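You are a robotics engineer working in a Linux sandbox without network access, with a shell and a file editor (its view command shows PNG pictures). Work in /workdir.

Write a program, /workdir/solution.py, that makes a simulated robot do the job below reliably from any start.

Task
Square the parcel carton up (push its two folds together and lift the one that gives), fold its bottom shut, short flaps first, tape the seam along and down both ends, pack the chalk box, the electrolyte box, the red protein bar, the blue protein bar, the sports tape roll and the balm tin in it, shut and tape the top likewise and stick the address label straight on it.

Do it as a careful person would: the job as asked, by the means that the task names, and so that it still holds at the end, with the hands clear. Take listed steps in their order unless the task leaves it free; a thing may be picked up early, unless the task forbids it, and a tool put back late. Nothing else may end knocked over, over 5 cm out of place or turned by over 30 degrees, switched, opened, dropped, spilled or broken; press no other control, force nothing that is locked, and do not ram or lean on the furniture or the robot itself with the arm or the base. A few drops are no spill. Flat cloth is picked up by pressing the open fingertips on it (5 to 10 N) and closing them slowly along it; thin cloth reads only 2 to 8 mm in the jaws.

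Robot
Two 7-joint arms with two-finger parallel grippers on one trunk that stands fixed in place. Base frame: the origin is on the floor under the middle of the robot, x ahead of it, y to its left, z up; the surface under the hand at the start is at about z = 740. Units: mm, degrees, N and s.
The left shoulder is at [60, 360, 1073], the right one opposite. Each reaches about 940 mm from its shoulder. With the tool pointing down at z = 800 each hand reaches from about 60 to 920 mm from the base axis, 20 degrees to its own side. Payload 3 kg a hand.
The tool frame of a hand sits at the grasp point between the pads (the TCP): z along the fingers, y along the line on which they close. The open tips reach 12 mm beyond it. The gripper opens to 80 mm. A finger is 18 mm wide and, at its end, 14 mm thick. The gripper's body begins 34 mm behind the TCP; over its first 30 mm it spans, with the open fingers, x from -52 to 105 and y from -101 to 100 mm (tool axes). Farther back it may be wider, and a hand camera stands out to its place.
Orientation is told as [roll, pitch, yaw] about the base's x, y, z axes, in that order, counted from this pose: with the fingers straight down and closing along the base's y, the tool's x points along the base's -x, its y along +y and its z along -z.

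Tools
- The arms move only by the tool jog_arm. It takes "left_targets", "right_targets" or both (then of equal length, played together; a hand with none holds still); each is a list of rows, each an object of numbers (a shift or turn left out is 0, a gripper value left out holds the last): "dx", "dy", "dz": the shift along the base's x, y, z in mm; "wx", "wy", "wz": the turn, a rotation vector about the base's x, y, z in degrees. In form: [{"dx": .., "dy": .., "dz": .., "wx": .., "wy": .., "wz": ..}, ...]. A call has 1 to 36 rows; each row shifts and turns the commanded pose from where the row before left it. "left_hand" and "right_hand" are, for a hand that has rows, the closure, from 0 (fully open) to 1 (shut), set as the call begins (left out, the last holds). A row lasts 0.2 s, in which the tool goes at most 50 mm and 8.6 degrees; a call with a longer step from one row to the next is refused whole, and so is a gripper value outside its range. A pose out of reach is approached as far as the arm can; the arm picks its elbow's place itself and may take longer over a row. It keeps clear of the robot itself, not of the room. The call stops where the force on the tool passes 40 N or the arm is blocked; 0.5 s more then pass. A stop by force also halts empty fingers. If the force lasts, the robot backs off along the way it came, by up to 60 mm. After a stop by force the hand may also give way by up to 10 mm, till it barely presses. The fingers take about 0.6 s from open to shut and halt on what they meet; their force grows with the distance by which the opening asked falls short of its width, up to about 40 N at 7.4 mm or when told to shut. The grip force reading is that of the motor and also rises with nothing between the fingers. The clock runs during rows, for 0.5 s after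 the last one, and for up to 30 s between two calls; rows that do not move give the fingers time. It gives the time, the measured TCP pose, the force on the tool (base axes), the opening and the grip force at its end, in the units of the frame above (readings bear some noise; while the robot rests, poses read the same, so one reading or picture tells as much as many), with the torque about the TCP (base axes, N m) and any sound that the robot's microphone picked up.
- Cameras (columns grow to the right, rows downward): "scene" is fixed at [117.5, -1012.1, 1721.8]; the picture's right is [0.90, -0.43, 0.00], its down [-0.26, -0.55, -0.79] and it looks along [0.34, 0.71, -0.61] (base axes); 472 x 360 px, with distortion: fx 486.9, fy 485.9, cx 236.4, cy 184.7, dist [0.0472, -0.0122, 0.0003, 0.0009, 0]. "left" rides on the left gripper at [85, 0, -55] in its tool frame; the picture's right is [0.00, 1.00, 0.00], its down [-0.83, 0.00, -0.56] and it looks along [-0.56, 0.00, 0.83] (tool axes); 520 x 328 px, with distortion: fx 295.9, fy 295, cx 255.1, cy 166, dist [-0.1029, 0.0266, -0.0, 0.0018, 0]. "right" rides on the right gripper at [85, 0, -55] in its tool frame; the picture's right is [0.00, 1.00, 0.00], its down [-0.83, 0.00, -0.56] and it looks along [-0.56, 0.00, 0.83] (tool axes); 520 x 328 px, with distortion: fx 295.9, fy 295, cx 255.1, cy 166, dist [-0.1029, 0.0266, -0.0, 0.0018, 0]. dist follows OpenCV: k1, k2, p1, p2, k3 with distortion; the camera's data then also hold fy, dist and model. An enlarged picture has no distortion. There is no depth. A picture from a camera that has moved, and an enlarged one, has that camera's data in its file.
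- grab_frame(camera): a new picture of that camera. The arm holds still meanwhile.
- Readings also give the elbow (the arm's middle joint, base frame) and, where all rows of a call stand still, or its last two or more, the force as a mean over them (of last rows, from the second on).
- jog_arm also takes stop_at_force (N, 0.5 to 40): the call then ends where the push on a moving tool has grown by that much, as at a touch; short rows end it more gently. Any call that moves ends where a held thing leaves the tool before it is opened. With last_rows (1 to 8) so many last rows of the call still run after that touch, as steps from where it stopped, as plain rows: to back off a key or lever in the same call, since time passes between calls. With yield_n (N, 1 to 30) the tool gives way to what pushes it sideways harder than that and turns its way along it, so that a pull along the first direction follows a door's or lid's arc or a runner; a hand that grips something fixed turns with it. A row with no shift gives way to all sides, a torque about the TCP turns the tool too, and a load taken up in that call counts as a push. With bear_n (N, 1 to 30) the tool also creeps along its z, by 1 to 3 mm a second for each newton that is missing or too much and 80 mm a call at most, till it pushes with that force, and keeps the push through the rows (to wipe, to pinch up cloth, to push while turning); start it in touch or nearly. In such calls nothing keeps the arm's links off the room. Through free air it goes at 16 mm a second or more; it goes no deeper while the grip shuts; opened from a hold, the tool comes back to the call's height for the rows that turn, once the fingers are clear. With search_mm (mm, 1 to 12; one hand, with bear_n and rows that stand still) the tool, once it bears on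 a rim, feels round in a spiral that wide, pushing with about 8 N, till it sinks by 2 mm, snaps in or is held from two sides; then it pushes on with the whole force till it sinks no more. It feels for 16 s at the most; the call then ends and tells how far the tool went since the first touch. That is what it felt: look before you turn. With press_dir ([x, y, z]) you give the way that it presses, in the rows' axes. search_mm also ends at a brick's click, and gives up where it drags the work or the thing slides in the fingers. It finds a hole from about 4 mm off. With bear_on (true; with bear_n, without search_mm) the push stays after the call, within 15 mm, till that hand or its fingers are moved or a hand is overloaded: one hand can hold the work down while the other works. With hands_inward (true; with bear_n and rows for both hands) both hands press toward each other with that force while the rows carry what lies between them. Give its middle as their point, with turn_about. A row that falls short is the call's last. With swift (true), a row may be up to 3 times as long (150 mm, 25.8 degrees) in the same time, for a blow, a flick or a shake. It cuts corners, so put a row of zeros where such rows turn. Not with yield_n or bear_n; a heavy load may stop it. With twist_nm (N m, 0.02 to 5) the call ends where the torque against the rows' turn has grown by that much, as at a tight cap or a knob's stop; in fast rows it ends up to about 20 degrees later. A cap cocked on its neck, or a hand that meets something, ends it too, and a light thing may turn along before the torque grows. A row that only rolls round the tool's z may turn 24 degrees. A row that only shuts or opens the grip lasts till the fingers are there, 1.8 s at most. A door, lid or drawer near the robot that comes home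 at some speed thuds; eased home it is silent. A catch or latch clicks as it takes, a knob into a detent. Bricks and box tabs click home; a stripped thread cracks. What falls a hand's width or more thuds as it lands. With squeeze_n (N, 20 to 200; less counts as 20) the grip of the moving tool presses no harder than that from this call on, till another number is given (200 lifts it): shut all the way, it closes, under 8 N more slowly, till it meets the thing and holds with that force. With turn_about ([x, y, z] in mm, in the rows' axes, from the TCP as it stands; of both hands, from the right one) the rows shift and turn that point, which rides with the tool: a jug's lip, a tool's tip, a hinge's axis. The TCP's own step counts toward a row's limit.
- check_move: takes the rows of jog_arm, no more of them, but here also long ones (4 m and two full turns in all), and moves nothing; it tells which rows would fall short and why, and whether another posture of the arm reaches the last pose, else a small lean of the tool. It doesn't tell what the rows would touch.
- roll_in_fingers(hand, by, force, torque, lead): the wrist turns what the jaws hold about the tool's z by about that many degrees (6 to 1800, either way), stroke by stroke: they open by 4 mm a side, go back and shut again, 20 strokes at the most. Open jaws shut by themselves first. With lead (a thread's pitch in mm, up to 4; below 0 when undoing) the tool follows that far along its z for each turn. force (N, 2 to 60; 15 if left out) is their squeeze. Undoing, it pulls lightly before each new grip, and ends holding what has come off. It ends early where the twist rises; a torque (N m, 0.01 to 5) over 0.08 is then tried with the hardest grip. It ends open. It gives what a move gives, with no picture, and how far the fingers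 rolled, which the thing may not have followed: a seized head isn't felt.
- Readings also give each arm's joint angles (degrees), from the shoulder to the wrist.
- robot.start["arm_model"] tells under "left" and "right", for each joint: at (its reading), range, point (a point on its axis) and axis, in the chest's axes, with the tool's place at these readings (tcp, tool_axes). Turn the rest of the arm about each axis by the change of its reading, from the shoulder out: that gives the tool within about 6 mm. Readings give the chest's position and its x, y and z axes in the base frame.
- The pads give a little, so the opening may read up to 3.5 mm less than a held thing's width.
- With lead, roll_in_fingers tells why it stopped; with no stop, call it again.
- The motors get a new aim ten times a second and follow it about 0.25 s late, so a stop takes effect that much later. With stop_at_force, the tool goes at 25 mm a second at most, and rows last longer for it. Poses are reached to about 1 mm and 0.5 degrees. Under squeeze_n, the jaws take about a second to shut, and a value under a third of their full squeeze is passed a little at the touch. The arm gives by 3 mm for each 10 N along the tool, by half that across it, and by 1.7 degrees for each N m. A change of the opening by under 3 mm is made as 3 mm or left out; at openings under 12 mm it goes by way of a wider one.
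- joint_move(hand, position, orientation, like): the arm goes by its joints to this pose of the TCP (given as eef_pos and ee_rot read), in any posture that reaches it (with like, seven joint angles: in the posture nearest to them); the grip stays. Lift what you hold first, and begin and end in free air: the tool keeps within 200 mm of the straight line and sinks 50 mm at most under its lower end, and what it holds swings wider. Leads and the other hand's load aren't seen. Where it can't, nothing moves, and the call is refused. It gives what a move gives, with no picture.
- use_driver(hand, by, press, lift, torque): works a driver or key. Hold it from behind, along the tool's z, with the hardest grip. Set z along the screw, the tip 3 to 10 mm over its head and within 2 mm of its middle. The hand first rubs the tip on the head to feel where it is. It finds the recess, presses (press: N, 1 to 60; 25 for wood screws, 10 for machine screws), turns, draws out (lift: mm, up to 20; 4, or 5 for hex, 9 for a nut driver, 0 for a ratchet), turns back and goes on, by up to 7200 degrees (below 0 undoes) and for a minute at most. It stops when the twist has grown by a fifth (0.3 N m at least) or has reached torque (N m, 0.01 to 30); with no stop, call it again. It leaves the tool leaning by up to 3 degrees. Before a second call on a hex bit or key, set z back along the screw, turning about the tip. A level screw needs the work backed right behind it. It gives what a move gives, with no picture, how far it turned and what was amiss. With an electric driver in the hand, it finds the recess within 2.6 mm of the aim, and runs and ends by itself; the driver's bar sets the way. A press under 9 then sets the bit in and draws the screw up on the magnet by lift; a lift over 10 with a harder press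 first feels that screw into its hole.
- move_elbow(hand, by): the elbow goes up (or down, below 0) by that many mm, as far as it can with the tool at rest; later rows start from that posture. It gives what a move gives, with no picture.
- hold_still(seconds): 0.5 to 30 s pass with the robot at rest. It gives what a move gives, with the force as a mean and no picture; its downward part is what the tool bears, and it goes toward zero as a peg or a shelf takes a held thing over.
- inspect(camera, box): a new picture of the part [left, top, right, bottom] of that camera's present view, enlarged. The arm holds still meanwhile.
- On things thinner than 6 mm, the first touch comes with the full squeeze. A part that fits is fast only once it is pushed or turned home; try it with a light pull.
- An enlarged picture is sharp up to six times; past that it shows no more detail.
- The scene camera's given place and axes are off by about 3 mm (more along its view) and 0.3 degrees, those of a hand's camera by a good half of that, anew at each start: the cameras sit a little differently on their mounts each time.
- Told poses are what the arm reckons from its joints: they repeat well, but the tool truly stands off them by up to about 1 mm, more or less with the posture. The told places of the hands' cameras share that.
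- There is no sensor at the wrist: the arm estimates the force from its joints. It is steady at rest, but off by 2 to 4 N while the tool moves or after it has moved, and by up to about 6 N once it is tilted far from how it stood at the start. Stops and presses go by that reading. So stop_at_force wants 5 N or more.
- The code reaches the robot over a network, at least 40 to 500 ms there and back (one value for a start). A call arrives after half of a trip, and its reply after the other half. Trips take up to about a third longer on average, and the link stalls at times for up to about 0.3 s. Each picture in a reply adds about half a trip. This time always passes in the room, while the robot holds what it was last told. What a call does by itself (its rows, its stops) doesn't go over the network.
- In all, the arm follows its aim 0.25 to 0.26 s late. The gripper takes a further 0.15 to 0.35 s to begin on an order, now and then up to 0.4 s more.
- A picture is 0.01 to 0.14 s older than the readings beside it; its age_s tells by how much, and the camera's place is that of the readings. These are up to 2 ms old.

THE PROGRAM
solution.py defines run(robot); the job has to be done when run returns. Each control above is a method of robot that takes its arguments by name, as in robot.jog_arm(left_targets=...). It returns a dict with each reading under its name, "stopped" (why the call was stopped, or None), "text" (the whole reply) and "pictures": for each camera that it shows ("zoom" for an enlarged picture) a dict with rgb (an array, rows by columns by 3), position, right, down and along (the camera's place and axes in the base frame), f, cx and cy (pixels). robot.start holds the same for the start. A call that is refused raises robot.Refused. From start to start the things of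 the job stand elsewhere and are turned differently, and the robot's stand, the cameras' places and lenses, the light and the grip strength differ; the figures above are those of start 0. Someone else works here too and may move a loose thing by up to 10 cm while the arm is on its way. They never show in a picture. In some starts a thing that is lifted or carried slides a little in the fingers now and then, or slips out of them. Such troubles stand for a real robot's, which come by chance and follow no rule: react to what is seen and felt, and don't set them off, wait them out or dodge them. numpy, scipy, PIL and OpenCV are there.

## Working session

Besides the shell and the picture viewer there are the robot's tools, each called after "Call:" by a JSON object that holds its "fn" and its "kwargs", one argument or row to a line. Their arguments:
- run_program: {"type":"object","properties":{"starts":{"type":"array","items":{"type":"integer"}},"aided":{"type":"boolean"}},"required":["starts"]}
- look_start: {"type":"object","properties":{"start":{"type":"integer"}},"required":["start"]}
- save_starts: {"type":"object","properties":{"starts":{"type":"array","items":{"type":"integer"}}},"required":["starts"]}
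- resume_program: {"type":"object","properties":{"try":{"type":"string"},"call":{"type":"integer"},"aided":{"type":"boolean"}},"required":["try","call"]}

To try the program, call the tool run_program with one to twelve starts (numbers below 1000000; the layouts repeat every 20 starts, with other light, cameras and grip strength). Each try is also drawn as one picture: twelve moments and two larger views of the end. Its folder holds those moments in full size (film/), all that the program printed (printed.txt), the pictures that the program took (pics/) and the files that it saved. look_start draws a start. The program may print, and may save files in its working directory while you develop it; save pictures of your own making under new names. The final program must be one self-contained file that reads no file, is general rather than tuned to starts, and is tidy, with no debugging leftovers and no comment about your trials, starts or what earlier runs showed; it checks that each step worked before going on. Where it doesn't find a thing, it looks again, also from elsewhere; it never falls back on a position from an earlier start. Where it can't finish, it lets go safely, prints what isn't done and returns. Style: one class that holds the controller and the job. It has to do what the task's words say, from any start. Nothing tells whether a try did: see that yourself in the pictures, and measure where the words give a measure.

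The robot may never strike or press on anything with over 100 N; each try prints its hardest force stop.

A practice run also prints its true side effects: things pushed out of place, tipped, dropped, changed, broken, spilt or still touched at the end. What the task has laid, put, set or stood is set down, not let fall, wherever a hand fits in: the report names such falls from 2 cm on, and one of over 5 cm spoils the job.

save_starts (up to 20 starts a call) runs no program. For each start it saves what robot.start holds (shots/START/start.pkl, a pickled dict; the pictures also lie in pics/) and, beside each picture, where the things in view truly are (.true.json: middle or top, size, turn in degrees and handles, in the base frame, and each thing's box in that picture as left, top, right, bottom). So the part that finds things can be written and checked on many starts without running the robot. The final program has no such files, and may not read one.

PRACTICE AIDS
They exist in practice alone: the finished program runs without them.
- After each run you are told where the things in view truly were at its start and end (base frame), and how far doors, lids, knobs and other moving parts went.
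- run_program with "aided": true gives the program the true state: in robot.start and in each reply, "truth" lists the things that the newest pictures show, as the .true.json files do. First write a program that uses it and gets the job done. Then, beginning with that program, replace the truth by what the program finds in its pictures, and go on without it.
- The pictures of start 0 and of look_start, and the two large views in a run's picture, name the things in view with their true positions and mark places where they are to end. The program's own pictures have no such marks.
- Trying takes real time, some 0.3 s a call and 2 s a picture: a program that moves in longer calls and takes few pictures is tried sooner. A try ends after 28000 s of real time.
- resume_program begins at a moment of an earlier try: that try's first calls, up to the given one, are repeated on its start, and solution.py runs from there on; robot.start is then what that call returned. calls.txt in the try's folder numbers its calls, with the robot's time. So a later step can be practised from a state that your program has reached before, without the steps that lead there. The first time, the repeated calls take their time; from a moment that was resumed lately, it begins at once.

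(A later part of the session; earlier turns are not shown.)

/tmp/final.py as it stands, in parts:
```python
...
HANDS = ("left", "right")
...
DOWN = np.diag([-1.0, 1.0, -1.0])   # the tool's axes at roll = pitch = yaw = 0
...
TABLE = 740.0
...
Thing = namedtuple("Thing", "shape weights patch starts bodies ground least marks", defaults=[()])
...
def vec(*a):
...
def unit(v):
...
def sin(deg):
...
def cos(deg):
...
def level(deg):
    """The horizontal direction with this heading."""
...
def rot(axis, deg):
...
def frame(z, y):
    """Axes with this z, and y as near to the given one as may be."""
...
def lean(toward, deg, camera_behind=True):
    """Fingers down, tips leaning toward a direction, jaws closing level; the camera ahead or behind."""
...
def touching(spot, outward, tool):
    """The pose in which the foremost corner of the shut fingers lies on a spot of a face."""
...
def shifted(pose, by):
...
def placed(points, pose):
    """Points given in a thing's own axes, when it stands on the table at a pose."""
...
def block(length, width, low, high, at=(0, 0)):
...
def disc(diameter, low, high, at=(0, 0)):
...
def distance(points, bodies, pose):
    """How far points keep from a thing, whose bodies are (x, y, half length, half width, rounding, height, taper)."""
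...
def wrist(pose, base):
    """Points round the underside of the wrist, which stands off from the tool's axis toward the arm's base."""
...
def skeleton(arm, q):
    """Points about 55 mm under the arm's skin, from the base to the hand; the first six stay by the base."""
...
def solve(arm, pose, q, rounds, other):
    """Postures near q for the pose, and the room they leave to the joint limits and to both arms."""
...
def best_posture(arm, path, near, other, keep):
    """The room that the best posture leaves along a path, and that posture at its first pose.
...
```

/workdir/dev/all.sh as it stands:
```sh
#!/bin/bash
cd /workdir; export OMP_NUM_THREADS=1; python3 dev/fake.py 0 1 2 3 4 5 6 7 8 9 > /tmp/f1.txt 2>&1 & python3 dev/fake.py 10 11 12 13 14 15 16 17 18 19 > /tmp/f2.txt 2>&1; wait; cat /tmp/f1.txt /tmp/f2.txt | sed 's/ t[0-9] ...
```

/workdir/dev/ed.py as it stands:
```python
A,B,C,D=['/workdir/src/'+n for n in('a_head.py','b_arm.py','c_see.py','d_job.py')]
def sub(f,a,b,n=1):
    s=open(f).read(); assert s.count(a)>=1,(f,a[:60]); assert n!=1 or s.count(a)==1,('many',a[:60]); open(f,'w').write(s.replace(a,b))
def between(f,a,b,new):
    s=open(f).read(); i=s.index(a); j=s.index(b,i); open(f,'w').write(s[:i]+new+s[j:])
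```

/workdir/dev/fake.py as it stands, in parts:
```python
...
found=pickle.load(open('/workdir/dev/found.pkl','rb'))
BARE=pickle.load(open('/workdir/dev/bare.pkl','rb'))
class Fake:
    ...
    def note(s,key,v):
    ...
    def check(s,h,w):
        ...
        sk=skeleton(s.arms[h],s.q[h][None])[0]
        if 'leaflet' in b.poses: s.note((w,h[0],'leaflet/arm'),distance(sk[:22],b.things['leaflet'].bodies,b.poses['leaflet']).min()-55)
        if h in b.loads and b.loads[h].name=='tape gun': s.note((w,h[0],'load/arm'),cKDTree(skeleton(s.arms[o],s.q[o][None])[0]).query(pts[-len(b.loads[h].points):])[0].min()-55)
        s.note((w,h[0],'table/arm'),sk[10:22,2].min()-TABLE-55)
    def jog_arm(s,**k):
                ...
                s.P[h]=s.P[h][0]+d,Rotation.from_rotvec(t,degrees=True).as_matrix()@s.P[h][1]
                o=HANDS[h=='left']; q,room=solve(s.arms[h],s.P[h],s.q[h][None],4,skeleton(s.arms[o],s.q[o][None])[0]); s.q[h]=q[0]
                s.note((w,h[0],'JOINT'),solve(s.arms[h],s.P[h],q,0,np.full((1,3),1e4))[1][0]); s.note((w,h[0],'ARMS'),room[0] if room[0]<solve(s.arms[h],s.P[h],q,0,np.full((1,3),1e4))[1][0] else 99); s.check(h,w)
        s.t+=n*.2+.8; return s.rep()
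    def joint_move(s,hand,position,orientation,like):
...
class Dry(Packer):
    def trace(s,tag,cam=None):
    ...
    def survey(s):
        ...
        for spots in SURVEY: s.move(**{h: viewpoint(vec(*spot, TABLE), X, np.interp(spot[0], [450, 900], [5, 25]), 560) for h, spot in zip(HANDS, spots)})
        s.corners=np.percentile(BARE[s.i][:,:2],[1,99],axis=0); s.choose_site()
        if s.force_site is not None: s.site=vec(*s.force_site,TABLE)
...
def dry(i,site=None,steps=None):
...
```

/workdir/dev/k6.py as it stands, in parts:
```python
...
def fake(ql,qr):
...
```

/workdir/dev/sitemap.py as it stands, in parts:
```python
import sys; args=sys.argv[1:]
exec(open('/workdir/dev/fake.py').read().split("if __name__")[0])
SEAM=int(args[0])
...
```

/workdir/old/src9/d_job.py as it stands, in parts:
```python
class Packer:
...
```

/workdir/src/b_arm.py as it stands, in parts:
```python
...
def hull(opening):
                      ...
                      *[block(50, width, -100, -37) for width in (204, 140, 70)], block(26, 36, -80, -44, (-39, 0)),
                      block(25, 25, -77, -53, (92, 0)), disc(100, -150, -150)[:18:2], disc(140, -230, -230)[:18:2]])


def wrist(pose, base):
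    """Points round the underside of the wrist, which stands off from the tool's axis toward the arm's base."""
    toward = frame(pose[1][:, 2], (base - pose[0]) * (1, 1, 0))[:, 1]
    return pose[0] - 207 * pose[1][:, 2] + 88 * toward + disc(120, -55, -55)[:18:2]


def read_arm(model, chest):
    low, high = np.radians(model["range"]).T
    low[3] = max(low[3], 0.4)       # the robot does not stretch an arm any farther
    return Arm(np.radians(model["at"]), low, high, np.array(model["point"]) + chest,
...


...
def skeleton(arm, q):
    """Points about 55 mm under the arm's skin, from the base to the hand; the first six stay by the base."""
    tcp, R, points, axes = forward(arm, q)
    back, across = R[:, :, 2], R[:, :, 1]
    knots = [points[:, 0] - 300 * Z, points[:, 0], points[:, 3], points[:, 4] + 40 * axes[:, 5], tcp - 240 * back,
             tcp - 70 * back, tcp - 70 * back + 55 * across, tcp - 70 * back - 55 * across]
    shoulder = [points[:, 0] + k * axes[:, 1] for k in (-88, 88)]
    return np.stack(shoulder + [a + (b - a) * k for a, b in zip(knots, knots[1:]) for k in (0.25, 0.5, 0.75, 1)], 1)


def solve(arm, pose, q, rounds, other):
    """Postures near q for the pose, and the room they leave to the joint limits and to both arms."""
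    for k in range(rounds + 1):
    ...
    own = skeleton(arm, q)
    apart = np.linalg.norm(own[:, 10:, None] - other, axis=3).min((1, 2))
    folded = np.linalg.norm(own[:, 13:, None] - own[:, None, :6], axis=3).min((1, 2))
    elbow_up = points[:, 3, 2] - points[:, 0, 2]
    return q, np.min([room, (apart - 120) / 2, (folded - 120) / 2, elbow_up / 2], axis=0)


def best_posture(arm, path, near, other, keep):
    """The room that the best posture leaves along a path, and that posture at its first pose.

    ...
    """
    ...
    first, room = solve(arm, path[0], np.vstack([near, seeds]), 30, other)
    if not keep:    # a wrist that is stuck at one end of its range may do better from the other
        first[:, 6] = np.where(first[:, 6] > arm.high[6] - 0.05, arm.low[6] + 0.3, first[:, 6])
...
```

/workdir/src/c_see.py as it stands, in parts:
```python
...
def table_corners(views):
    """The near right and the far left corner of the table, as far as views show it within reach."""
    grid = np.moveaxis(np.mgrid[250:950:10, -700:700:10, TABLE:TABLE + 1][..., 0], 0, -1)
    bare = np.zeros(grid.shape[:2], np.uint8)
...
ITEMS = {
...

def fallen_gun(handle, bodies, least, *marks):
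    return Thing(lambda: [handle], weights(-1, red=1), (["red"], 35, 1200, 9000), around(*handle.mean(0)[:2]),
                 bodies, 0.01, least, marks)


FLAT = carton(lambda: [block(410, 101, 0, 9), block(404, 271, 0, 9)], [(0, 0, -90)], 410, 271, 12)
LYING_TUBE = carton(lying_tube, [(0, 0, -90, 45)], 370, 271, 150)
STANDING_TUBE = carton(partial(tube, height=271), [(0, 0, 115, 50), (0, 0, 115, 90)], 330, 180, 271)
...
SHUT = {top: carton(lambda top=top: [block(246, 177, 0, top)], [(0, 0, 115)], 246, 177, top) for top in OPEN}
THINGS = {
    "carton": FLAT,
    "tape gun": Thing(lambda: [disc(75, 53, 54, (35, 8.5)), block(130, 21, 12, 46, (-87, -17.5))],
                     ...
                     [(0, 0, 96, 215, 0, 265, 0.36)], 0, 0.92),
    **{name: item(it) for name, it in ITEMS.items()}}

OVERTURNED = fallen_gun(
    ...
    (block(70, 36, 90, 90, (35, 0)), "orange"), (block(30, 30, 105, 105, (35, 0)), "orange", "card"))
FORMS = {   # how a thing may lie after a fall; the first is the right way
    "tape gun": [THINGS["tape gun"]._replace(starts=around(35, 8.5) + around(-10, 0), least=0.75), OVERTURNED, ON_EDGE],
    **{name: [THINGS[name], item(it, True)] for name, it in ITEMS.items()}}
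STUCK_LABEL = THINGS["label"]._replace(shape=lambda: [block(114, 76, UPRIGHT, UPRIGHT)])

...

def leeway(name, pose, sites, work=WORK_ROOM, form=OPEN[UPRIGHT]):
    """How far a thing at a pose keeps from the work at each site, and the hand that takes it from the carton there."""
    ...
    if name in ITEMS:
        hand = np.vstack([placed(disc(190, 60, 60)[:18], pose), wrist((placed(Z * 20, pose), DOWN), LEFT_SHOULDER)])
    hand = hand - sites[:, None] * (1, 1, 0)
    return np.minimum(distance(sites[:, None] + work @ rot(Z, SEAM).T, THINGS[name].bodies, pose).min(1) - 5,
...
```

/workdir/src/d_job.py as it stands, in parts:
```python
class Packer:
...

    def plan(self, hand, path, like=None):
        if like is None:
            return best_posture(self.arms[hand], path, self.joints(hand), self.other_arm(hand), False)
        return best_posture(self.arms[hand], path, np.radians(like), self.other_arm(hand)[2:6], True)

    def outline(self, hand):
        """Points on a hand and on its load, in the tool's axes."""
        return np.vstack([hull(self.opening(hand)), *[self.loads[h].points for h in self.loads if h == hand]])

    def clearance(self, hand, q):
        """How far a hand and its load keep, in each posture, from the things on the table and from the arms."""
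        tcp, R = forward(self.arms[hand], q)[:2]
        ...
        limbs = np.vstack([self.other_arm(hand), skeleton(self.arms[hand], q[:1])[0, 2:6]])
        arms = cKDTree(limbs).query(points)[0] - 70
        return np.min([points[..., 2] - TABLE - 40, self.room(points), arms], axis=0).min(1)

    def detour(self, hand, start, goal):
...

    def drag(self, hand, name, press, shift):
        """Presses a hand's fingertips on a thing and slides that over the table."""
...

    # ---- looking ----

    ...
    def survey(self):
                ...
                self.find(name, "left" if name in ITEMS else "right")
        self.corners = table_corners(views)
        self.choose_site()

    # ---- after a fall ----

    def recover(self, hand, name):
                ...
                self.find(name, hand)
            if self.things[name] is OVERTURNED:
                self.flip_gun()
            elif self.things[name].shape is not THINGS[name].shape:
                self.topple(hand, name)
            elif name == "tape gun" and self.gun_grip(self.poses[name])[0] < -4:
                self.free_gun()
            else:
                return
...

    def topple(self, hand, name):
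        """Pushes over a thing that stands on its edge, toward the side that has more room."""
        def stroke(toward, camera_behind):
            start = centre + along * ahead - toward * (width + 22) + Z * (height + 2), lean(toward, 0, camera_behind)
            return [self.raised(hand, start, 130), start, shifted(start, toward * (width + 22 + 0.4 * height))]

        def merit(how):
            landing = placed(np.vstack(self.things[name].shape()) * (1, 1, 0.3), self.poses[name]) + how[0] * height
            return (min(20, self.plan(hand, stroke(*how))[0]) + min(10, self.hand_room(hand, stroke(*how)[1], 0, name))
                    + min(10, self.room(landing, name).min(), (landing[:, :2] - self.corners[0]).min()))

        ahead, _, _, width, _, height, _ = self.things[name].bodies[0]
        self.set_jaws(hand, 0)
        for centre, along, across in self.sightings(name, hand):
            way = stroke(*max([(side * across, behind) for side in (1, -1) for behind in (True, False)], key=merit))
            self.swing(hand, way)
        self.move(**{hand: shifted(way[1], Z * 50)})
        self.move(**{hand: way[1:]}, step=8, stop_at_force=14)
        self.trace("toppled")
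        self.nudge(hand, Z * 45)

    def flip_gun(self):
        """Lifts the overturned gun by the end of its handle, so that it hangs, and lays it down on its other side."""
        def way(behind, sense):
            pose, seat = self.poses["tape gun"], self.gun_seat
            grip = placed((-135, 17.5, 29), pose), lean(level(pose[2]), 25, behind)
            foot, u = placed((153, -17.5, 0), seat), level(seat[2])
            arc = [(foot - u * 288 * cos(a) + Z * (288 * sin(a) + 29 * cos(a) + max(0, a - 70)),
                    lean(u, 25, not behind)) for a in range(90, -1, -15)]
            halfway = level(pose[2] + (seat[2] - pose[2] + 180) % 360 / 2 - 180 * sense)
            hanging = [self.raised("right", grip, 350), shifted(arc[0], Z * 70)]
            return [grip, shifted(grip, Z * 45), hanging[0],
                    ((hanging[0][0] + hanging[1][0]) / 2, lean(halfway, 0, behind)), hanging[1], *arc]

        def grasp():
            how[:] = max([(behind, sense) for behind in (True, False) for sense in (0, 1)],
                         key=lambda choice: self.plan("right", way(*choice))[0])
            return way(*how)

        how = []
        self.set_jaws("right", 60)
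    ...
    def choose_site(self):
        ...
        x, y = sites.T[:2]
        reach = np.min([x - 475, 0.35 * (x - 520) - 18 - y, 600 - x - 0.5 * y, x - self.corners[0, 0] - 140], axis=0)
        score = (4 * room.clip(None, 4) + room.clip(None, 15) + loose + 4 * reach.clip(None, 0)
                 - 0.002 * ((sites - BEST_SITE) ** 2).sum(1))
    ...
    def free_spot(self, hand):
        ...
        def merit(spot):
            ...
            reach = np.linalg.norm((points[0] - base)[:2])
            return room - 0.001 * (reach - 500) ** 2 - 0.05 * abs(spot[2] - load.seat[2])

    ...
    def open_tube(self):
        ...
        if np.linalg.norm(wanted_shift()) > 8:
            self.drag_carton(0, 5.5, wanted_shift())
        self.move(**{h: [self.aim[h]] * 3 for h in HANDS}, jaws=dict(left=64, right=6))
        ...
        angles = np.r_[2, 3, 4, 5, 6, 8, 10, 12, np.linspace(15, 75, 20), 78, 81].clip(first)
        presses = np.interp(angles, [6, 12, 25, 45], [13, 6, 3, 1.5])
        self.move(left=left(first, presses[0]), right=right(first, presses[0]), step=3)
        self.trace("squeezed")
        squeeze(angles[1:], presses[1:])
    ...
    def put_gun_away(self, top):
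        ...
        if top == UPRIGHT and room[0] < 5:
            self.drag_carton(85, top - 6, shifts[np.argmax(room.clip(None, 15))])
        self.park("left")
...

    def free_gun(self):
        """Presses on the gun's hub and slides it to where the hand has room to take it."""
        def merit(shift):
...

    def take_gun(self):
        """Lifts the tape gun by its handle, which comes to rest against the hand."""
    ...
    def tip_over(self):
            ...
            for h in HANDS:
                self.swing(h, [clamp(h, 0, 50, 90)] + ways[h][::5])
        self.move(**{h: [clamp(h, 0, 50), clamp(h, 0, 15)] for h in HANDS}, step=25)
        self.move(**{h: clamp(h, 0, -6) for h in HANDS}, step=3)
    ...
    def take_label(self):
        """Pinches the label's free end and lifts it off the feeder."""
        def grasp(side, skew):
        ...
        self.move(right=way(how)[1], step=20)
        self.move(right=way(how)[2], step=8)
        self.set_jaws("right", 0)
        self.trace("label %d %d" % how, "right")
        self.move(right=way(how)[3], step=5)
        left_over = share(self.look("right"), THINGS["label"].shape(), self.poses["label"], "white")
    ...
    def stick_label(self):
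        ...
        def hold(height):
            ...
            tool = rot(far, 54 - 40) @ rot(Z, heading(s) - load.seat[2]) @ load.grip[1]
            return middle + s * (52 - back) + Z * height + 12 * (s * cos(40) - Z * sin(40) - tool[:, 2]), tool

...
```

View /tmp/m.png

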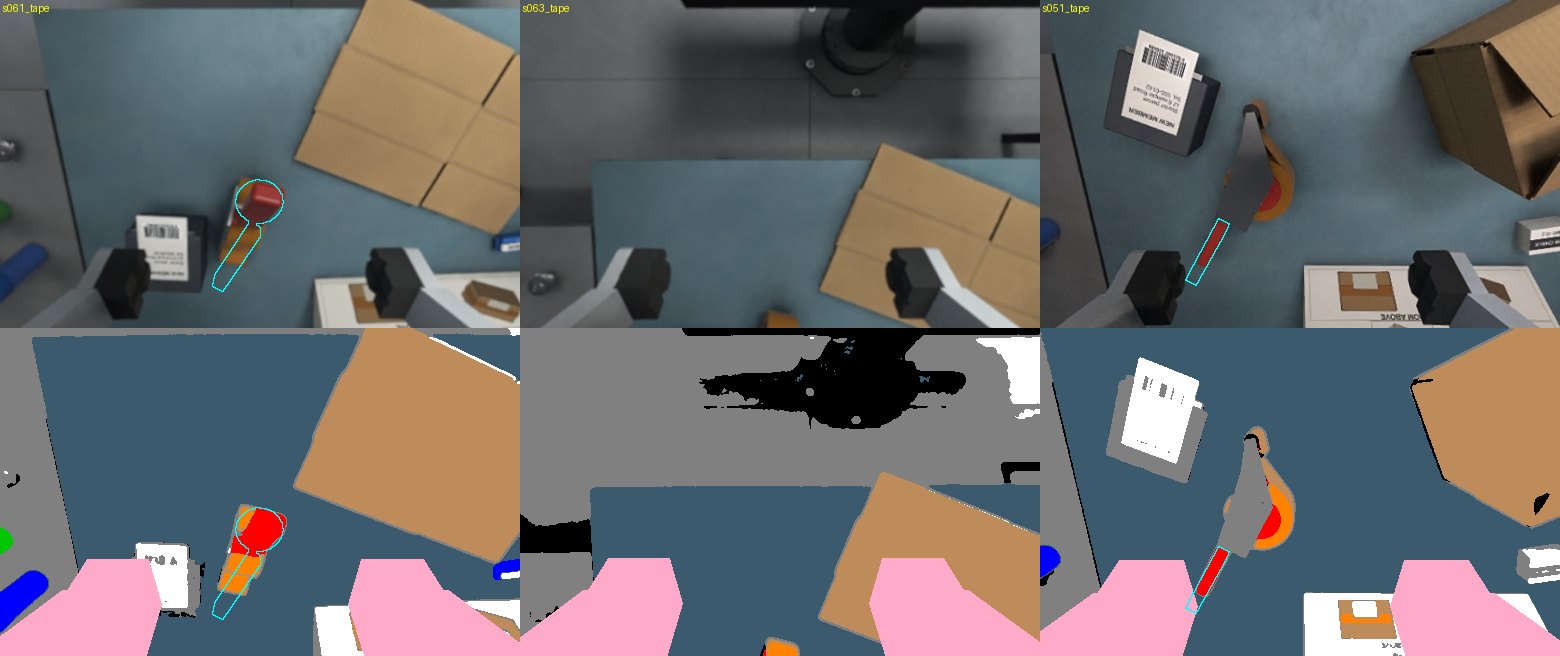

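```bash
cd /workdir && dev/all.sh > /tmp/before.txt; python3 - <<'EOF'
exec(open('/workdir/dev/ed.py').read())
# ---- arm model
sub(B,'''                      block(25, 25, -77, -53, (92, 0)), disc(100, -150, -150)[:18:2], disc(140, -230, -230)[:18:2]])
''','''                      block(25, 25, -77, -53, (92, 0)), block(40, 176, -150, -150)[:4],
                      disc(100, -150, -150)[:18:2], disc(140, -230, -230)[:18:2]])
''')
between(B,'def wrist(pose, base):','def read_arm','''def wrist(pose, base):
    """Points round the underside of the wrist, which stands off from the tool's axis toward the base and inward."""
    toward = frame(pose[1][:, 2], (base - pose[0]) * (1, 1, 0))[:, 1]
    inward = unit(np.cross(Z, toward)) * np.sign(base[1])
    ring = pose[0] - 207 * pose[1][:, 2] + 88 * toward + disc(115, -55, -55)[:18:2]
    return np.vstack([ring, ring + 68 * inward])


''')
between(B,'    knots = [points[:, 0] - 300','    shoulder = [','''    inward = -axes[:, 5] * np.sign(arm.points[0, 1])
    knots = [points[:, 0] - 300 * Z, points[:, 0], points[:, 3], points[:, 4] + 68 * inward, points[:, 4],
             tcp - 240 * back, tcp - 70 * back, tcp - 70 * back + 55 * across, tcp - 70 * back - 55 * across]
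''')
sub(B,'''    """Points about 55 mm under the arm's skin, from the base to the hand; the first six stay by the base."""''','''    """Points about 55 mm under the arm's skin: six by the base, four on the upper arm, then on to the hand."""''')
sub(B,'''def solve(arm, pose, q, rounds, other):
    """Postures near q for the pose, and the room they leave to the joint limits and to both arms."""''','''def solve(arm, pose, q, rounds, gap):
    """Postures near q for the pose, and the room they leave to the joint limits, to the arm itself and by gap()."""''')
sub(B,'''    apart = np.linalg.norm(own[:, 10:, None] - other, axis=3).min((1, 2))
''','')
sub(B,'(apart - 120) / 2, (folded','gap(own[:, 10:]) / 2, (folded')
s=open(B).read(); i=s.index('def best_posture'); s=s[:i]+s[i:].replace('other','gap').replace('from the gap','from the other'); open(B,'w').write(s)
between(D,'    def plan(self, hand','    def outline(self','''    def plan(self, hand, path, like=None):
        """The room that an arm has along a path, and the posture to begin it in; like asks for one of that kind."""
        def gap(limbs):
            apart = np.linalg.norm(limbs[:, :, None] - other, axis=3).min((1, 2))
            return np.minimum(apart - 120, self.room(limbs[:, :12]).min(1) - 45)

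        other = self.other_arm(hand)[slice(None) if like is None else slice(2, 6)]
        near = self.joints(hand) if like is None else np.radians(like)
        return best_posture(self.arms[hand], path, near, gap, like is not None)

''')
sub(D,'''        arms = cKDTree(limbs).query(points)[0] - 70
        return np.min([points[..., 2] - TABLE - 40, self.room(points), arms], axis=0).min(1)
''','''        gaps = np.min([points[..., 2] - TABLE - 40, self.room(points), cKDTree(limbs).query(points)[0] - 70], axis=0)
        return np.minimum(gaps.min(1), self.room(skeleton(self.arms[hand], q)[:, 10:22]).min(1) - 50)
''')
# ---- neighbours
sub(D,'''        self.corners = table_corners(views)
''','''        self.corners = table_corners(views)
        self.poses["right bench"] = vec(0, self.corners[0, 1] - 30, 0)
        self.poses["left bench"] = vec(0, self.corners[1, 1] + 100, 180)
''')
sub(C,'''    **{name: item(it) for name, it in ITEMS.items()}}
''','''    **{name: item(it) for name, it in ITEMS.items()},
    **dict.fromkeys(["left bench", "right bench"], BENCH)}
''')
sub(C,'''THINGS = {
''','''BENCH = Thing(None, None, None, [], [(0, -500, 2000, 500, 0, 170, 0)], 0, 0)   # next door, with what stands on it
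THINGS = {
''')
sub(C,'''        hand = np.vstack([placed(disc(190, 60, 60)[:18], pose), wrist((placed(Z * 20, pose), DOWN), LEFT_SHOULDER)])
''','''        middle = placed(Z * 20, pose)
        leaning = lean(unit((middle - LEFT_SHOULDER) * (1, 1, 0)), 20)
        hand = np.vstack([placed(disc(190, 60, 60)[:18], pose),
                          *[wrist((middle, tool), LEFT_SHOULDER) for tool in (DOWN, leaning)]])
''')
# ---- gun forms
sub(C,'''FORMS = {   # how''','''NOSE_DOWN = fallen_gun(
    block(126, 34, 7, 28, (-88, 0)) @ rot(Y, 50).T + Z * 87,
    [(-68, 0, 25, 28, 0, 200, 0), (25, 0, 118, 28, 0, 125, 0)], 0.76, (block(70, 36, 60, 60, (85, 0)), "orange"))
FORMS = {   # how''')
sub(C,'''    "tape gun": [THINGS["tape gun"]._replace(starts=around(35, 8.5) + around(-10, 0), least=0.75), OVERTURNED, ON_EDGE],
''','''    "tape gun": [THINGS["tape gun"]._replace(starts=around(35, 8.5) + around(-10, 0), least=0.75),
                 OVERTURNED, ON_EDGE, NOSE_DOWN],
''')
between(C,'def fallen_gun','FLAT = carton','''def fallen_gun(handle, bodies, least, *marks):
    x, y, height = handle.mean(0)
    return Thing(lambda: [handle], weights(-1, red=1), (["red"], height, 1000, 9000), around(x, y), bodies, 0.01, least,
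                 marks)


''')
EOF
python3 dev/t_gun.py 089_start8:61,62,64,65,66,67,68 090_start135:51 090_start134:161,167 2>&1 | cut -c1-200; grep -h -B0 -A1 "forms" runs/08[89]*/log.txt | grep -c gun; cat /tmp/before.txt | cut -c1-260
```

```text
089_start8 61 0.52[757, -322, 149] 0.00 0.00 0.89[720, -330, -17] [([725.0, -328.0, 827.0], -15.0, 90)] 1.1s
089_start8 62 0.52[756, -318, 145] 0.00 0.00 0.89[721, -331, -17] [([725.0, -328.0, 827.0], -15.0, 90)] 1.0s
089_start8 64 0.61[719, -311, 147] 0.00 0.15 0.91[721, -331, 343] [([725.0, -328.0, 827.0], -15.0, 90)] 1.1s
089_start8 65 0.54[759, -425, 129] 0.00 0.00 0.94[721, -330, -19] [([725.0, -328.0, 827.0], -15.0, 90)] 1.3s
089_start8 66 0.00 0.00 0.00 0.00 [] 0.0s
089_start8 67 0.44[700, -362, 285] 0.00 0.04 0.49[737, -288, 304] [([725.0, -328.0, 827.0], -15.0, 90)] 1.5s
089_start8 68 0.48[727, -225, 84] 0.00 0.00 0.00 [([725.0, -328.0, 827.0], -15.0, 90)] 1.1s
090_start135 51 0.00 0.73[759, -424, 151] 0.10 0.00 [([731.0, -412.0, 767.0], 153.0, 176)] 0.5s
090_start134 161 0.97[612, -532, 325] 0.00 0.36[598, -552, 320] 0.06 [([610.0, -531.0, 769.0], -35.0, 0)] 2.1s
090_start134 167 0.97[607, -563, 325] 0.33[574, -569, 188] 0.56[593, -583, 320] 0.38[556, -567, 334] [([607.0, -561.0, 769.0], -35.0, 0)] 2.5s
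119
0 site [530. -20.] room 87 reach 0 spot 23 30 aside tape gun [ 480. -380. -77.] spot 26 30 tape.r.JOINT=8
1 site [515. -60.] room 91 reach 40 open_tube.l.chalk=-12 tape.r.JOINT=4
2 site [580. -10.] room 96 reach 0 pick.l.JOINT=4
3 site [520. -40.] room 48 reach 22 spot 25 30 aside red protein bar [ 600. 300. -101.] tape.r.JOINT=6
4 site [520. -20.] room 24 reach 2 spot 10 30 aside tape gun [ 600. -320. -28.] spot 11 30 tape.r.JOINT=8 tape.r.ARMS=1
5 site [580. -25.] room 99 reach 0 
6 site [480. -35.] room 14 reach 3 spot 15 30 aside tape gun [ 700. -340. 2.] spot 15 30 rake [104. -60. 0.] merit 32 put_back.r.JOINT=7 open_tube.l.blue=-5 fold_short.l.JOINT=9 tape.r.JOINT=7 tape.r.ARMS=-0 rake.l.JOINT=3 rake.l.red=-8
7 site [485. -35.] room 17 reach 4 spot 23 30 aside tape gun [ 700. -500. -1.] spot 23 30 rake [116. -31. 0.] merit 32 tape.r.JOINT=7 tape.r.ARMS=0 pick.l.JOINT=8 rake.l.JOINT=6 rake.l.red=-8
8 site [580. -20.] room 88 reach 0 
9 site [480. -35.] room 14 reach 3 spot 15 30 aside tape gun [ 720. -280. 2.] spot 15 30 rake [-60. 0. 0.] merit 24 rake [85. 85. 0.] merit 14 put_back.r.JOINT=8 fold_short.l.JOINT=9 tape.r.JOINT=7 tape.r.ARMS=-0 rake.l.chalk=-23 rake.l.red=-8
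10 site [530. -40.] room 110 reach 0 open_tube.l.blue=-4 tape.r.JOINT=8
11 site [490. -40.] room 113 reach 10 stand_up.l.ARMS=-2 tape.r.JOINT=7 pick.l.leaflet=-8
12 site [580. -20.] room 90 reach 0 open_tube.l.red=-12 open_tube.l.blue=-15 pick.l.JOINT=6
13 site [480. -35.] room 14 reach 3 spot 9 30 aside tape gun [ 740. -340. 2.] spot 31 30 aside electrolyte box [600. 260. 123.] spot 9 30 rake [100. 0. 0.] merit 33 fold_short.l.JOINT=9 tape.r.JOINT=7 tape.r.ARMS=-0 rake.l.balm=-11
14 site [520. -20.] room 20 reach 2 spot 4 30 aside tape gun [ 380. -240. -66.] spot 9 30 tape.r.JOINT=8 tape.r.ARMS=1
15 site [530. -20.] room 129 reach 0 tape.r.JOINT=8
16 site [520. -20.] room 24 reach 2 spot 10 30 aside tape gun [ 600. -320. -28.] spot 11 30 rake [ 39. -10. 0.] merit 34 rake [60. 0. 0.] merit 34 tape.r.JOINT=8 tape.r.ARMS=1 rake.l.chalk=-20 rake.l.red=-8 pick.l.JOINT=5
17 site [530. -20.] room 26 reach 0 spot 9 30 aside tape gun [ 600. -340. 6.] spot 9 30 tape.r.JOINT=8
18 site [530. -20.] room 81 reach 0 spot 35 30 aside tape gun [ 620. -360. 7.] spot 35 30 tape.r.JOINT=8
19 site [490. -30.] room 21 reach 1 rake [80. 0. 0.] merit 33 tape.r.JOINT=7 tape.r.ARMS=-2 rake.l.sports=-14
```

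```bash
cd /workdir && python3 - <<'EOF'
exec(open('/workdir/dev/ed.py').read())
# squeeze by force
sub(D,'''        presses = np.interp(angles, [6, 12, 25, 45], [13, 6, 3, 1.5])
        self.move(left=left(first, presses[0]), right=right(first, presses[0]), step=3)
''','''        for firm in np.arange(9, 16, 1.5):
            presses = np.interp(angles, [6, 12, 25, 45], [firm, 6, 3, 1.5])
            self.move(left=left(first, presses[0]), right=right(first, presses[0]), step=3)
            if self.last["right_wrist_force"] @ e > 27:
                break
''')
# label
between(D,'''        """Pinches the label's free end and lifts it off the feeder."""''','        def merit(how):\n            return (min(15, self.plan("right", way(how))','''        """Scoops the label's free end up with the lower finger, pinches it and lifts it off the feeder."""
        def grasp(side, skew):
            tool = frame(d * cos(54) - Z * sin(54), Z * side) @ rot(Y, skew)
            return centre - d * 35 + Z * 76.5 - tool[:, 2] * 12, tool

        def way(how):
            return [shifted(grasp(*how), by) for by in (Z * 65 - d * 24, -d * 24, 0, Z * 12 + d * 2, Z * 110)]

''')
sub(D,'''        self.move(right=way(how)[2], step=8)
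''','''        self.move(right=way(how)[2:4], step=4)
        self.trace("scooped", "right")
''')
sub(D,'self.move(right=way(how)[3], step=5)','self.move(right=way(how)[4], step=5)')
sub(D,'s * (52 - back)','s * (62 - back)')
# tip over
sub(D,'[clamp(h, 0, 50, 90)] + ways','[clamp(h, 0, 40, 90)] + ways')
sub(D,'[clamp(h, 0, 50), clamp(h, 0, 15)] for h in HANDS}, step=25)','[clamp(h, 0, 25, 20), clamp(h, 0, 15)] for h in HANDS}, step=20)')
# recovery
sub(D,'''            if self.things[name] is OVERTURNED:
                self.flip_gun()
            elif self.things[name].shape is not THINGS[name].shape:
                self.topple(hand, name)
            elif name == "tape gun" and self.gun_grip(self.poses[name])[0] < -4:
                self.free_gun()
''','''            if self.things[name].shape not in (THINGS[name].shape, OVERTURNED.shape):
                self.topple(hand, name)
            elif name == "tape gun" and self.gun_access(self.poses[name]) < -4:
                self.free_gun()
            elif self.things[name] is OVERTURNED:
                self.flip_gun()
''')
between(D,'    def topple(self','    def flip_gun','''    def topple(self, hand, name):
        """Tips over a thing that stands on its edge; the fingers rise with it, or it would only slide."""
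        def stroke(toward, camera_behind):
            start = centre + along * ahead - toward * (width + 22) + Z * (height + 4), lean(toward, 0, camera_behind)
            over = toward * (13 + 0.4 * height + 1.3 * width) + Z * (np.hypot(height, 2 * width) - height + 4)
            return [self.raised(hand, start, 130), start, shifted(start, toward * 11), shifted(start, over)]

        def merit(how):
            landing = placed(np.vstack(thing.shape()) * (1, 1, 0.1), self.poses[name]) + how[0] * height
            onto_plate = how[0] @ across * ((thing is NOSE_DOWN) - (thing is ON_EDGE))
            return (min(20, self.plan(hand, stroke(*how))[0]) + min(10, self.hand_room(hand, stroke(*how)[1], 0, name))
                    + min(10, self.room(landing, name).min(), (landing[:, :2] - self.corners[0]).min()) + 5 * onto_plate)

        thing = self.things[name]
        ahead, _, _, width, _, height, _ = thing.bodies[0]
        self.set_jaws(hand, 0)
        for centre, along, across in self.sightings(name, hand):
            way = stroke(*max([(side * across, behind) for side in (1, -1) for behind in (True, False)], key=merit))
            self.swing(hand, way)
        self.move(**{hand: shifted(way[1], Z * 50)})
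        self.move(**{hand: way[1:]}, step=5, stop_at_force=14)
        self.trace("toppled")
        self.nudge(hand, Z * 45)

    def gun_access(self, pose):
        """The room that the right hand has at the gun's handle, among the other things and within the arm's reach."""
        room, grip = self.gun_grip(pose)
        if self.things["tape gun"] is OVERTURNED:
            grip = by_the_end(pose, True)
            room = min(6, self.hand_room("right", grip, 60, "tape gun"))
        reach = np.linalg.norm((grip[0] - 210 * grip[1][:, 2] - self.arms["right"].points[0])[:2])
        return min(room, (reach - 260) / 3, (700 - reach) / 3)

    def free_gun(self):
        """Presses on the gun over its roll and slides it to where the hand can take it."""
        def merit(shift):
            points = placed(GUN_HULL * (1, side, 1), pose) + np.linspace(0.4, 1, 4)[:, None, None] * shift
            return (self.gun_access(pose + shift) - 0.03 * np.linalg.norm(shift)
                    + min(10, self.room(points, "tape gun").min(), (points[-1, :12, :2] - self.corners[0]).min()))

        def ease(press):
            way = [press, shifted(press, shift)]
            return (min(15, self.plan("right", way)[0], *[self.hand_room("right", at, 10, "tape gun") for at in way])
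                    - 30 * press[1][2, 2])

        pose, side = self.poses["tape gun"], -1 if self.things["tape gun"] is OVERTURNED else 1
        shift = max((level(a) * d for a in range(0, 360, 20) for d in range(30, 301, 30)), key=merit)
        spot = placed((35, 3 + 5 * side, 58), pose)
        presses = [touching(spot, Z, lean(level(a), tilt)) for a in range(0, 360, 30) for tilt in (0, 25)]
        self.set_jaws("right", 10)
        self.drag("right", "tape gun", max(presses, key=ease), shift)

''')
between(D,'    def free_gun(self):\n        """Presses on the gun\'s hub','    def take_gun','')
sub(D,'''            grip = placed((-135, 17.5, 29), pose), lean(level(pose[2]), 25, behind)
''','''            grip = by_the_end(pose, behind)
''')
sub(C,'''def leeway(''','''def by_the_end(pose, camera_behind):
    """The grip on the end of the overturned gun's handle."""
    return placed((-135, 17.5, 29), pose), lean(level(pose[2]), 25, camera_behind)


def leeway(''')
between(D,'    def drag(self','    # ---- looking','''    def drag(self, hand, name, touch, shift):
        """Presses a hand's fingertips on a thing, from the pose where they touch it, and slides that over the table."""
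        self.swing(hand, [shifted(touch, Z * 60), touch, shifted(touch, shift)])
        self.move(**{hand: shifted(touch, Z * 20)}, step=20)
        self.move(**{hand: shifted(touch, Z * 4)}, step=4, stop_at_force=14)
        for _ in range(12):
            self.nudge(hand, -Z * 1.2)
            if self.last[hand + "_wrist_force"][2] > 12:
                break
        self.trace("pressed")
        self.nudge(hand, shift, step=5)
        self.trace("slid")
        self.nudge(hand, Z * 50, step=10)
        self.poses[name] = self.poses[name] + shift

    def drag_carton(self, along, height, shift):
        centre, length, _ = self.place("carton")
        tool = lean(length * np.sign(-length[1]), 0)
        self.set_jaws("left", 66)
        self.drag("left", "carton", touching(centre + length * along + Z * height, Z, tool), shift)

''')
sub(D,'self.drag_carton(0, 5.5, wanted_shift())','self.drag_carton(0, 10, wanted_shift())')
sub(D,'self.drag_carton(85, top - 6, shifts','self.drag_carton(85, top, shifts')
F='/workdir/dev/fake.py'
between(F,"                o=HANDS[h=='left']; q,room=solve","        s.t+=n*.2","""                o=HANDS[h=='left']; oth=skeleton(s.arms[o],s.q[o][None])[0]; q,room=solve(s.arms[h],s.P[h],s.q[h][None],4,lambda l:np.full(len(l),1e3)); s.q[h]=q[0]
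                s.note((w,h[0],'JOINT'),room[0]); s.note((w,h[0],'ARMS'),(np.linalg.norm(skeleton(s.arms[h],q)[0,10:,None]-oth,axis=2).min()-120)/2); s.check(h,w)
""")
sub(F,"""        if 'leaflet' in b.poses: s.note((w,h[0],'leaflet/arm'),distance(sk[:22],b.things['leaflet'].bodies,b.poses['leaflet']).min()-55)
""","""        for n,p in b.poses.items(): s.note((w,h[0],n.split()[0]+'/arm'),distance(sk[10:22],b.things[n].bodies,p).min()-60)
""")
sub(F,"s.corners=np.percentile(BARE[s.i][:,:2],[1,99],axis=0); s.choose_site()","s.corners=np.percentile(BARE[s.i][:,:2],[1,99],axis=0); s.corners[0,0]+=70*(s.i==14); s.poses['right bench']=vec(0,s.corners[0,1]-30,0); s.poses['left bench']=vec(0,s.corners[1,1]+100,180); s.choose_site()")
EOF
dev/all.sh | sed -E 's/tape.r.JOINT=[78]//; s/ spot [0-9]+ 30//g' | cut -c1-330
```

```text
0 site [530. -65.] room 61 reach 0 aside tape gun [ 480. -400. -77.] open_tube.l.carton/arm=-19 tape.r.JOINT=2 put_in.l.carton/arm=-7
1 site [475. -70.] room 119 reach 0 open_tube.l.chalk=-12 open_tube.l.carton/arm=-19 tape.r.JOINT=6 put_in.l.carton/arm=-8
2 site [580. -15.] room 97 reach 0 open_tube.l.carton/arm=-12 tape.r.ARMS=1 tape.r.load/arm=-25 pick.l.JOINT=4 put_in.l.carton/arm=-6
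3 site [520. -40.] room 48 reach 22 aside red protein bar [ 600. 300. -101.] tape.r.JOINT=6 put_in.l.carton/arm=-6
4 site [520. -20.] room 24 reach 2 aside tape gun [ 600. -320. -28.] open_tube.l.carton/arm=-1  tape.r.ARMS=1 tape.r.load/arm=-5 put_in.l.carton/arm=-6
5 site [580. -35.] room 102 reach 0 open_tube.l.carton/arm=-11 tape.r.load/arm=-20 put_in.l.carton/arm=-6
6 site [480. -60.] room 14 reach 5 aside tape gun [ 700. -340. 2.] rake [104. -60. 0.] merit 32 drag.r.tape=-0 open_tube.l.blue=-5 open_tube.l.carton/arm=-19 tape.r.JOINT=6 put_in.l.carton/arm=-7 rake.l.JOINT=8 rake.l.red=-8
7 site [485. -35.] room 17 reach 4 aside tape gun [ 700. -400. 29.] rake [116. -31. 0.] merit 32 open_tube.l.carton/arm=-17  tape.r.ARMS=0 pick.l.JOINT=5 put_in.l.carton/arm=-10 rake.l.JOINT=6 rake.l.red=-8
8 site [580. -45.] room 63 reach 0 tape.r.load/arm=-19 put_in.l.carton/arm=-6
9 site [480. -35.] room 14 reach 3 aside tape gun [ 720. -280. 2.] aside chalk box [640. 340. 108.] rake [85. 85. 0.] merit 14 put_back.r.JOINT=6 pick.l.leaflet=-4 open_tube.l.carton/arm=-17 fold_short.l.JOINT=9  tape.r.ARMS=-0 put_in.l.carton/arm=-7 rake.l.red=-8
10 site [530. -45.] room 111 reach 0 aside chalk box [640. 320. 159.] open_tube.l.blue=-4 open_tube.l.carton/arm=-11  tape.r.load/arm=-3 put_in.l.carton/arm=-12
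11 site [525. -30.] room 77 reach 13 aside chalk box [ 640. 360. -161.] rake [-39. -10. 0.] merit 34 aside blue protein bar [560. 220. -64.] rake.l.blue=-8 open_tube.l.carton/arm=-17 stand_up.l.ARMS=-0  tape.r.load/arm=-4 put_in.l.carton/arm=-6
12 site [580. -20.] room 90 reach 0 open_tube.l.red=-12 open_tube.l.blue=-16 open_tube.l.carton/arm=-16 tape.r.ARMS=1 tape.r.load/arm=-24 pick.l.JOINT=7 put_in.l.carton/arm=-9
13 site [480. -35.] room 14 reach 3 aside tape gun [ 740. -340. 2.] aside electrolyte box [600. 260. 123.] rake [100. 0. 0.] merit 33 open_tube.l.carton/arm=-19 fold_short.l.JOINT=9  tape.r.ARMS=-0 put_in.l.carton/arm=-10 rake.l.JOINT=9 rake.l.balm=-11
14 site [480. -40.] room 14 reach 0 spot -7 30 aside tape gun [ 640. -280. -36.] spot -11 30 put_back.r.label=-4 open_tube.l.carton/arm=-17 fold_short.l.JOINT=9 drag.r.tape=-0  tape.r.ARMS=1 put_in.l.carton/arm=-10
15 site [540. -80.] room 74 reach 10 open_tube.l.carton/arm=-6 tape.r.JOINT=0 tape.r.load/arm=-0 put_in.l.carton/arm=-7
16 site [520. -20.] room 24 reach 2 aside tape gun [ 600. -320. -28.] rake [ 39. -10. 0.] merit 34 rake [60. 0. 0.] merit 34 open_tube.l.carton/arm=-11  tape.r.ARMS=1 tape.r.load/arm=-5 rake.l.chalk=-20 rake.l.red=-8 pick.l.JOINT=5 put_in.l.carton/arm=-12
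17 site [530. -20.] room 26 reach 0 aside tape gun [ 600. -340. 6.] open_tube.l.carton/arm=-13  tape.r.load/arm=-8 put_in.l.carton/arm=-6
18 site [530. -45.] room 85 reach 0 aside tape gun [ 620. -380. 7.] aside red protein bar [540. 420. 81.]  tape.r.load/arm=-3 put_in.l.carton/arm=-6
19 site [490. -30.] room 21 reach 1 rake [80. 0. 0.] merit 33 open_tube.l.carton/arm=-20  tape.r.ARMS=-2 put_in.l.carton/arm=-5 rake.l.sports=-14
```

```bash
cd /workdir && python3 - <<'EOF'
exec(open('/workdir/dev/ed.py').read())
sub(D,'''        reach = np.min([x - 475, 0.35 * (x - 520) - 18 - y, 600 - x - 0.5 * y, x - self.corners[0, 0] - 140], axis=0)
''','''        reach = np.min([x - 475, y + 45, 0.35 * (x - 520) - 18 - y, 600 - x - 0.5 * y, x - self.corners[0, 0] - 140], 0)
''')
sub(D,'return room - 0.001 * (reach - 500) ** 2 - 0.05','return room + 3 * min(room, 10) - 0.001 * (reach - 500) ** 2 - 0.05')
sub(C,'250:950:10','250:1050:10')
EOF
python3 - <<'EOF'
import sys; sys.argv=['x']; __name__='x'
exec(open('dev/fake.py').read())
for i in range(20):
    g=vec(*found[i]['gun']); grip=(placed(GUN_GRIP,g),rot(Z,g[2])@GUN_TOOL); print(i,int(np.linalg.norm((grip[0]-210*grip[1][:,2]-vec(60,-360,0))[:2])),end='; ')
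print()
oc=Fake.check; L=[]
def chk(s,h,w):
    oc(s,h,w); b=s.b
    if w.startswith('tape') and 'right' in b.loads:
        tcp,R=s.P['right']; pts=tcp+b.loads['right'].points@R.T; sk=skeleton(s.arms['left'],s.q['left'][None])[0]; d=np.linalg.norm(pts[:,None]-sk,axis=2)-55
        if d.min()<0: c,sd,far=b.place('carton'); L.append((w,h,int(d.min()),*map(int,np.unravel_index(d.argmin(),d.shape)),int((tcp+R@((GUN_ROLLER-GUN_GRIP)@GUN_TOOL)-c)@sd),int(tcp[2]),np.degrees(s.q['left']).round().astype(int).tolist()))
Fake.check=chk
dry(2)
for l in L[::2]: print(l)
EOF
grep -E " (top|brace|end|corner|down|cut|away) #" runs/090_start122/log.txt | cut -c1-90
```

```text
0 455; 1 341; 2 447; 3 397; 4 297; 5 496; 6 247; 7 301; 8 490; 9 258; 10 397; 11 341; 12 496; 13 343; 14 451; 15 486; 16 301; 17 424; 18 417; 19 358; 
('tape', 'right', -7, 20, 11, 93, 1104, [-19, 52, 54, 84, -10, 82, -120])
('tape', 'right', -19, 20, 11, 109, 1094, [-19, 52, 54, 84, -10, 82, -120])
('tape', 'right', -2, 20, 11, 120, 1087, [-19, 52, 54, 84, -10, 82, -120])
('tape', 'right', -1, 20, 11, 147, 1067, [-19, 52, 54, 84, -10, 82, -120])
('tape', 'right', -24, 20, 11, 115, 1118, [-19, 52, 54, 84, -10, 82, -120])
('tape', 'right', -10, 20, 11, 98, 1131, [-19, 52, 54, 84, -10, 82, -120])
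('tape', 'right', -3, 20, 11, 101, 1015, [-16, 57, 48, 85, -12, 75, -123])
('tape', 'right', -19, 20, 11, 106, 1041, [-16, 57, 48, 85, -12, 75, -123])
('tape', 'right', -2, 20, 11, 89, 1053, [-16, 57, 48, 85, -12, 75, -123])
54 top #192 t401  L [3,-3,12] o65.1 m38 R [2,-2,11] o22.0 m32 rip, rip
55 brace #199 t413  L [-7,2,20] o65.8 m48 R [3,0,11] o22.0 m32
56 end #200 t417  L [-4,1,19] o65.8 m48 R [4,-1,8] o22.1 m45 rip, rip, rip
57 corner #201 t420  L [-2,-2,19] o65.8 m48 R [-1,5,0] o22.4 m43 rip
58 down #202 t422  L [-2,-2,19] o65.8 m48 R [-1,8,1] o26.7 m40 rip, rip
59 cut #203 t425  L [-3,-2,19] o65.8 m48 R [0,2,-1] o24.4 m39 snap
60 away #205 t431  L [-3,-2,19] o65.8 m48 R [3,1,-1] o22.1 m40
139 top #525 t1068  L [3,0,13] o65.9 m38 R [1,-2,10] o22.0 m20 rip, rip
140 brace #532 t1078  L [-7,2,19] o66.5 m39 R [3,0,8] o22.0 m20
141 end #533 t1083  L [-7,1,19] o66.5 m39 R [3,-2,8] o22.1 m29 rip, rip, rip
142 corner #534 t1085  L [-4,-1,18] o66.5 m39 R [0,3,-1] o22.7 m27 rip
143 down #535 t1088  L [0,-3,18] o66.5 m39 R [-1,7,0] o27.0 m25 rip, rip
144 cut #536 t1091  L [-2,-3,18] o66.5 m39 R [0,2,1] o24.6 m25 snap
145 away #538 t1097  L [-2,-2,18] o66.5 m39 R [1,0,-1] o22.0 m28
```

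```bash
cd /workdir && python3 - <<'EOF'
exec(open('/workdir/dev/ed.py').read())
between(B,'    knots = [points[:, 0] - 300','    shoulder = [','''    forearm = axes[:, 4] * np.sign(arm.axes[4] @ (arm.points[4] - arm.points[3]))
    knots = [points[:, 0] - 300 * Z, points[:, 0], points[:, 3], points[:, 4] - 260 * forearm, points[:, 4] + 68 * inward,
             points[:, 4], tcp - 240 * back, tcp - 70 * back, *[tcp - 70 * back + k * across for k in (55, -55)]]
''')
sub(B,'own[:, 13:, None]','own[:, 17:, None]')
sub(D,'limbs[:, :12]','limbs[:, :16]')
sub(D,'[:, 10:22]','[:, 10:26]')
sub(D,'(reach - 260) / 3','(reach - 240) / 3')
sub('/workdir/dev/fake.py','sk[10:22],b.things','sk[10:26],b.things')
sub('/workdir/dev/fake.py','sk[10:22,2]','sk[10:26,2]')
EOF
dev/all.sh | sed -E 's/tape.r.JOINT=[78]//; s/ spot [0-9]+ 30//g; s/open_tube.l.carton.arm=-?[0-9]+//' | cut -c1-330
```

```text
0 site [530. -20.] room 87 reach 0 aside tape gun [ 480. -380. -77.] aside chalk box [480. 500. -91.]   put_in.l.carton/arm=-6
1 site [510. -45.] room 94 reach 0 aside chalk box [620. 380. -9.] aside blue protein bar [560. 220. 24.]   put_in.l.carton/arm=-13
2 site [580. -15.] room 97 reach 0  pick.l.JOINT=4 put_in.l.carton/arm=-6
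3 site [520. -40.] room 48 reach 5 aside red protein bar [ 600. 300. -101.] tape.r.JOINT=6 put_in.l.carton/arm=-6
4 site [520. -20.] room 24 reach 2 aside tape gun [ 600. -320. -28.]   tape.r.ARMS=1 put_in.l.carton/arm=-6
5 site [580. -35.] room 102 reach 0  put_in.l.carton/arm=-5
6 site [475. -45.] room 19 reach 0 aside tape gun [ 700. -340. 2.] rake [104. -60. 0.] merit 32 put_back.r.JOINT=5 open_tube.l.blue=-5  fold_short.l.JOINT=9 tape.r.JOINT=6 tape.r.ARMS=1 put_in.l.carton/arm=-8 rake.l.JOINT=8 rake.l.red=-8
7 site [485. -35.] room 17 reach 4 aside tape gun [ 700. -400. 29.] rake [116. -31. 0.] merit 32   tape.r.ARMS=0 pick.l.JOINT=5 put_in.l.carton/arm=-10 rake.l.JOINT=6 rake.l.red=-8
8 site [580. -45.] room 63 reach 0 put_in.l.carton/arm=-6
9 site [480. -35.] room 14 reach 3 aside tape gun [ 720. -280. 2.] aside chalk box [640. 340. 108.] rake [85. 85. 0.] merit 14 put_back.r.JOINT=6 pick.l.leaflet=-4  fold_short.l.JOINT=9  tape.r.ARMS=-0 put_in.l.carton/arm=-7 rake.l.red=-8
10 site [530. -45.] room 111 reach 0 aside chalk box [640. 320. 159.] open_tube.l.blue=-4   put_in.l.carton/arm=-12
11 site [525. -30.] room 77 reach 13 aside chalk box [ 640. 360. -161.] rake [-39. -10. 0.] merit 34 aside blue protein bar [480. 340. -64.] rake.l.blue=-8 stand_up.l.ARMS=-0  put_in.l.carton/arm=-9
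12 site [580. -20.] room 90 reach 0 open_tube.l.red=-12 open_tube.l.blue=-16  pick.l.JOINT=7 put_in.l.carton/arm=-9
13 site [480. -35.] room 14 reach 3 aside tape gun [ 740. -340. 2.] aside electrolyte box [600. 260. 123.] rake [100. 0. 0.] merit 33  fold_short.l.JOINT=9  tape.r.ARMS=-0 put_in.l.carton/arm=-10 rake.l.JOINT=9 rake.l.balm=-11
14 site [480. -40.] room 14 reach 0 aside tape gun [ 740. -220. 24.]  fold_short.l.JOINT=9  tape.r.ARMS=1 put_in.l.carton/arm=-10
15 site [530. -45.] room 105 reach 0 aside red protein bar [580. 360. -88.]   put_in.l.carton/arm=-7
16 site [520. -20.] room 24 reach 2 aside tape gun [ 600. -320. -28.] rake [ 39. -10. 0.] merit 34 rake [60. 0. 0.] merit 34   tape.r.ARMS=1 rake.l.chalk=-20 rake.l.red=-8 pick.l.JOINT=5 put_in.l.carton/arm=-12
17 site [530. -20.] room 26 reach 0 aside tape gun [ 500. -380. -54.]   put_in.l.carton/arm=-6
18 site [530. -45.] room 85 reach 0 aside tape gun [ 620. -380. 7.] aside red protein bar [540. 420. 81.]  put_in.l.carton/arm=-6
19 site [490. -30.] room 21 reach 1 rake [80. 0. 0.] merit 33   tape.r.ARMS=-2 put_in.l.carton/arm=-5 rake.l.sports=-14
```

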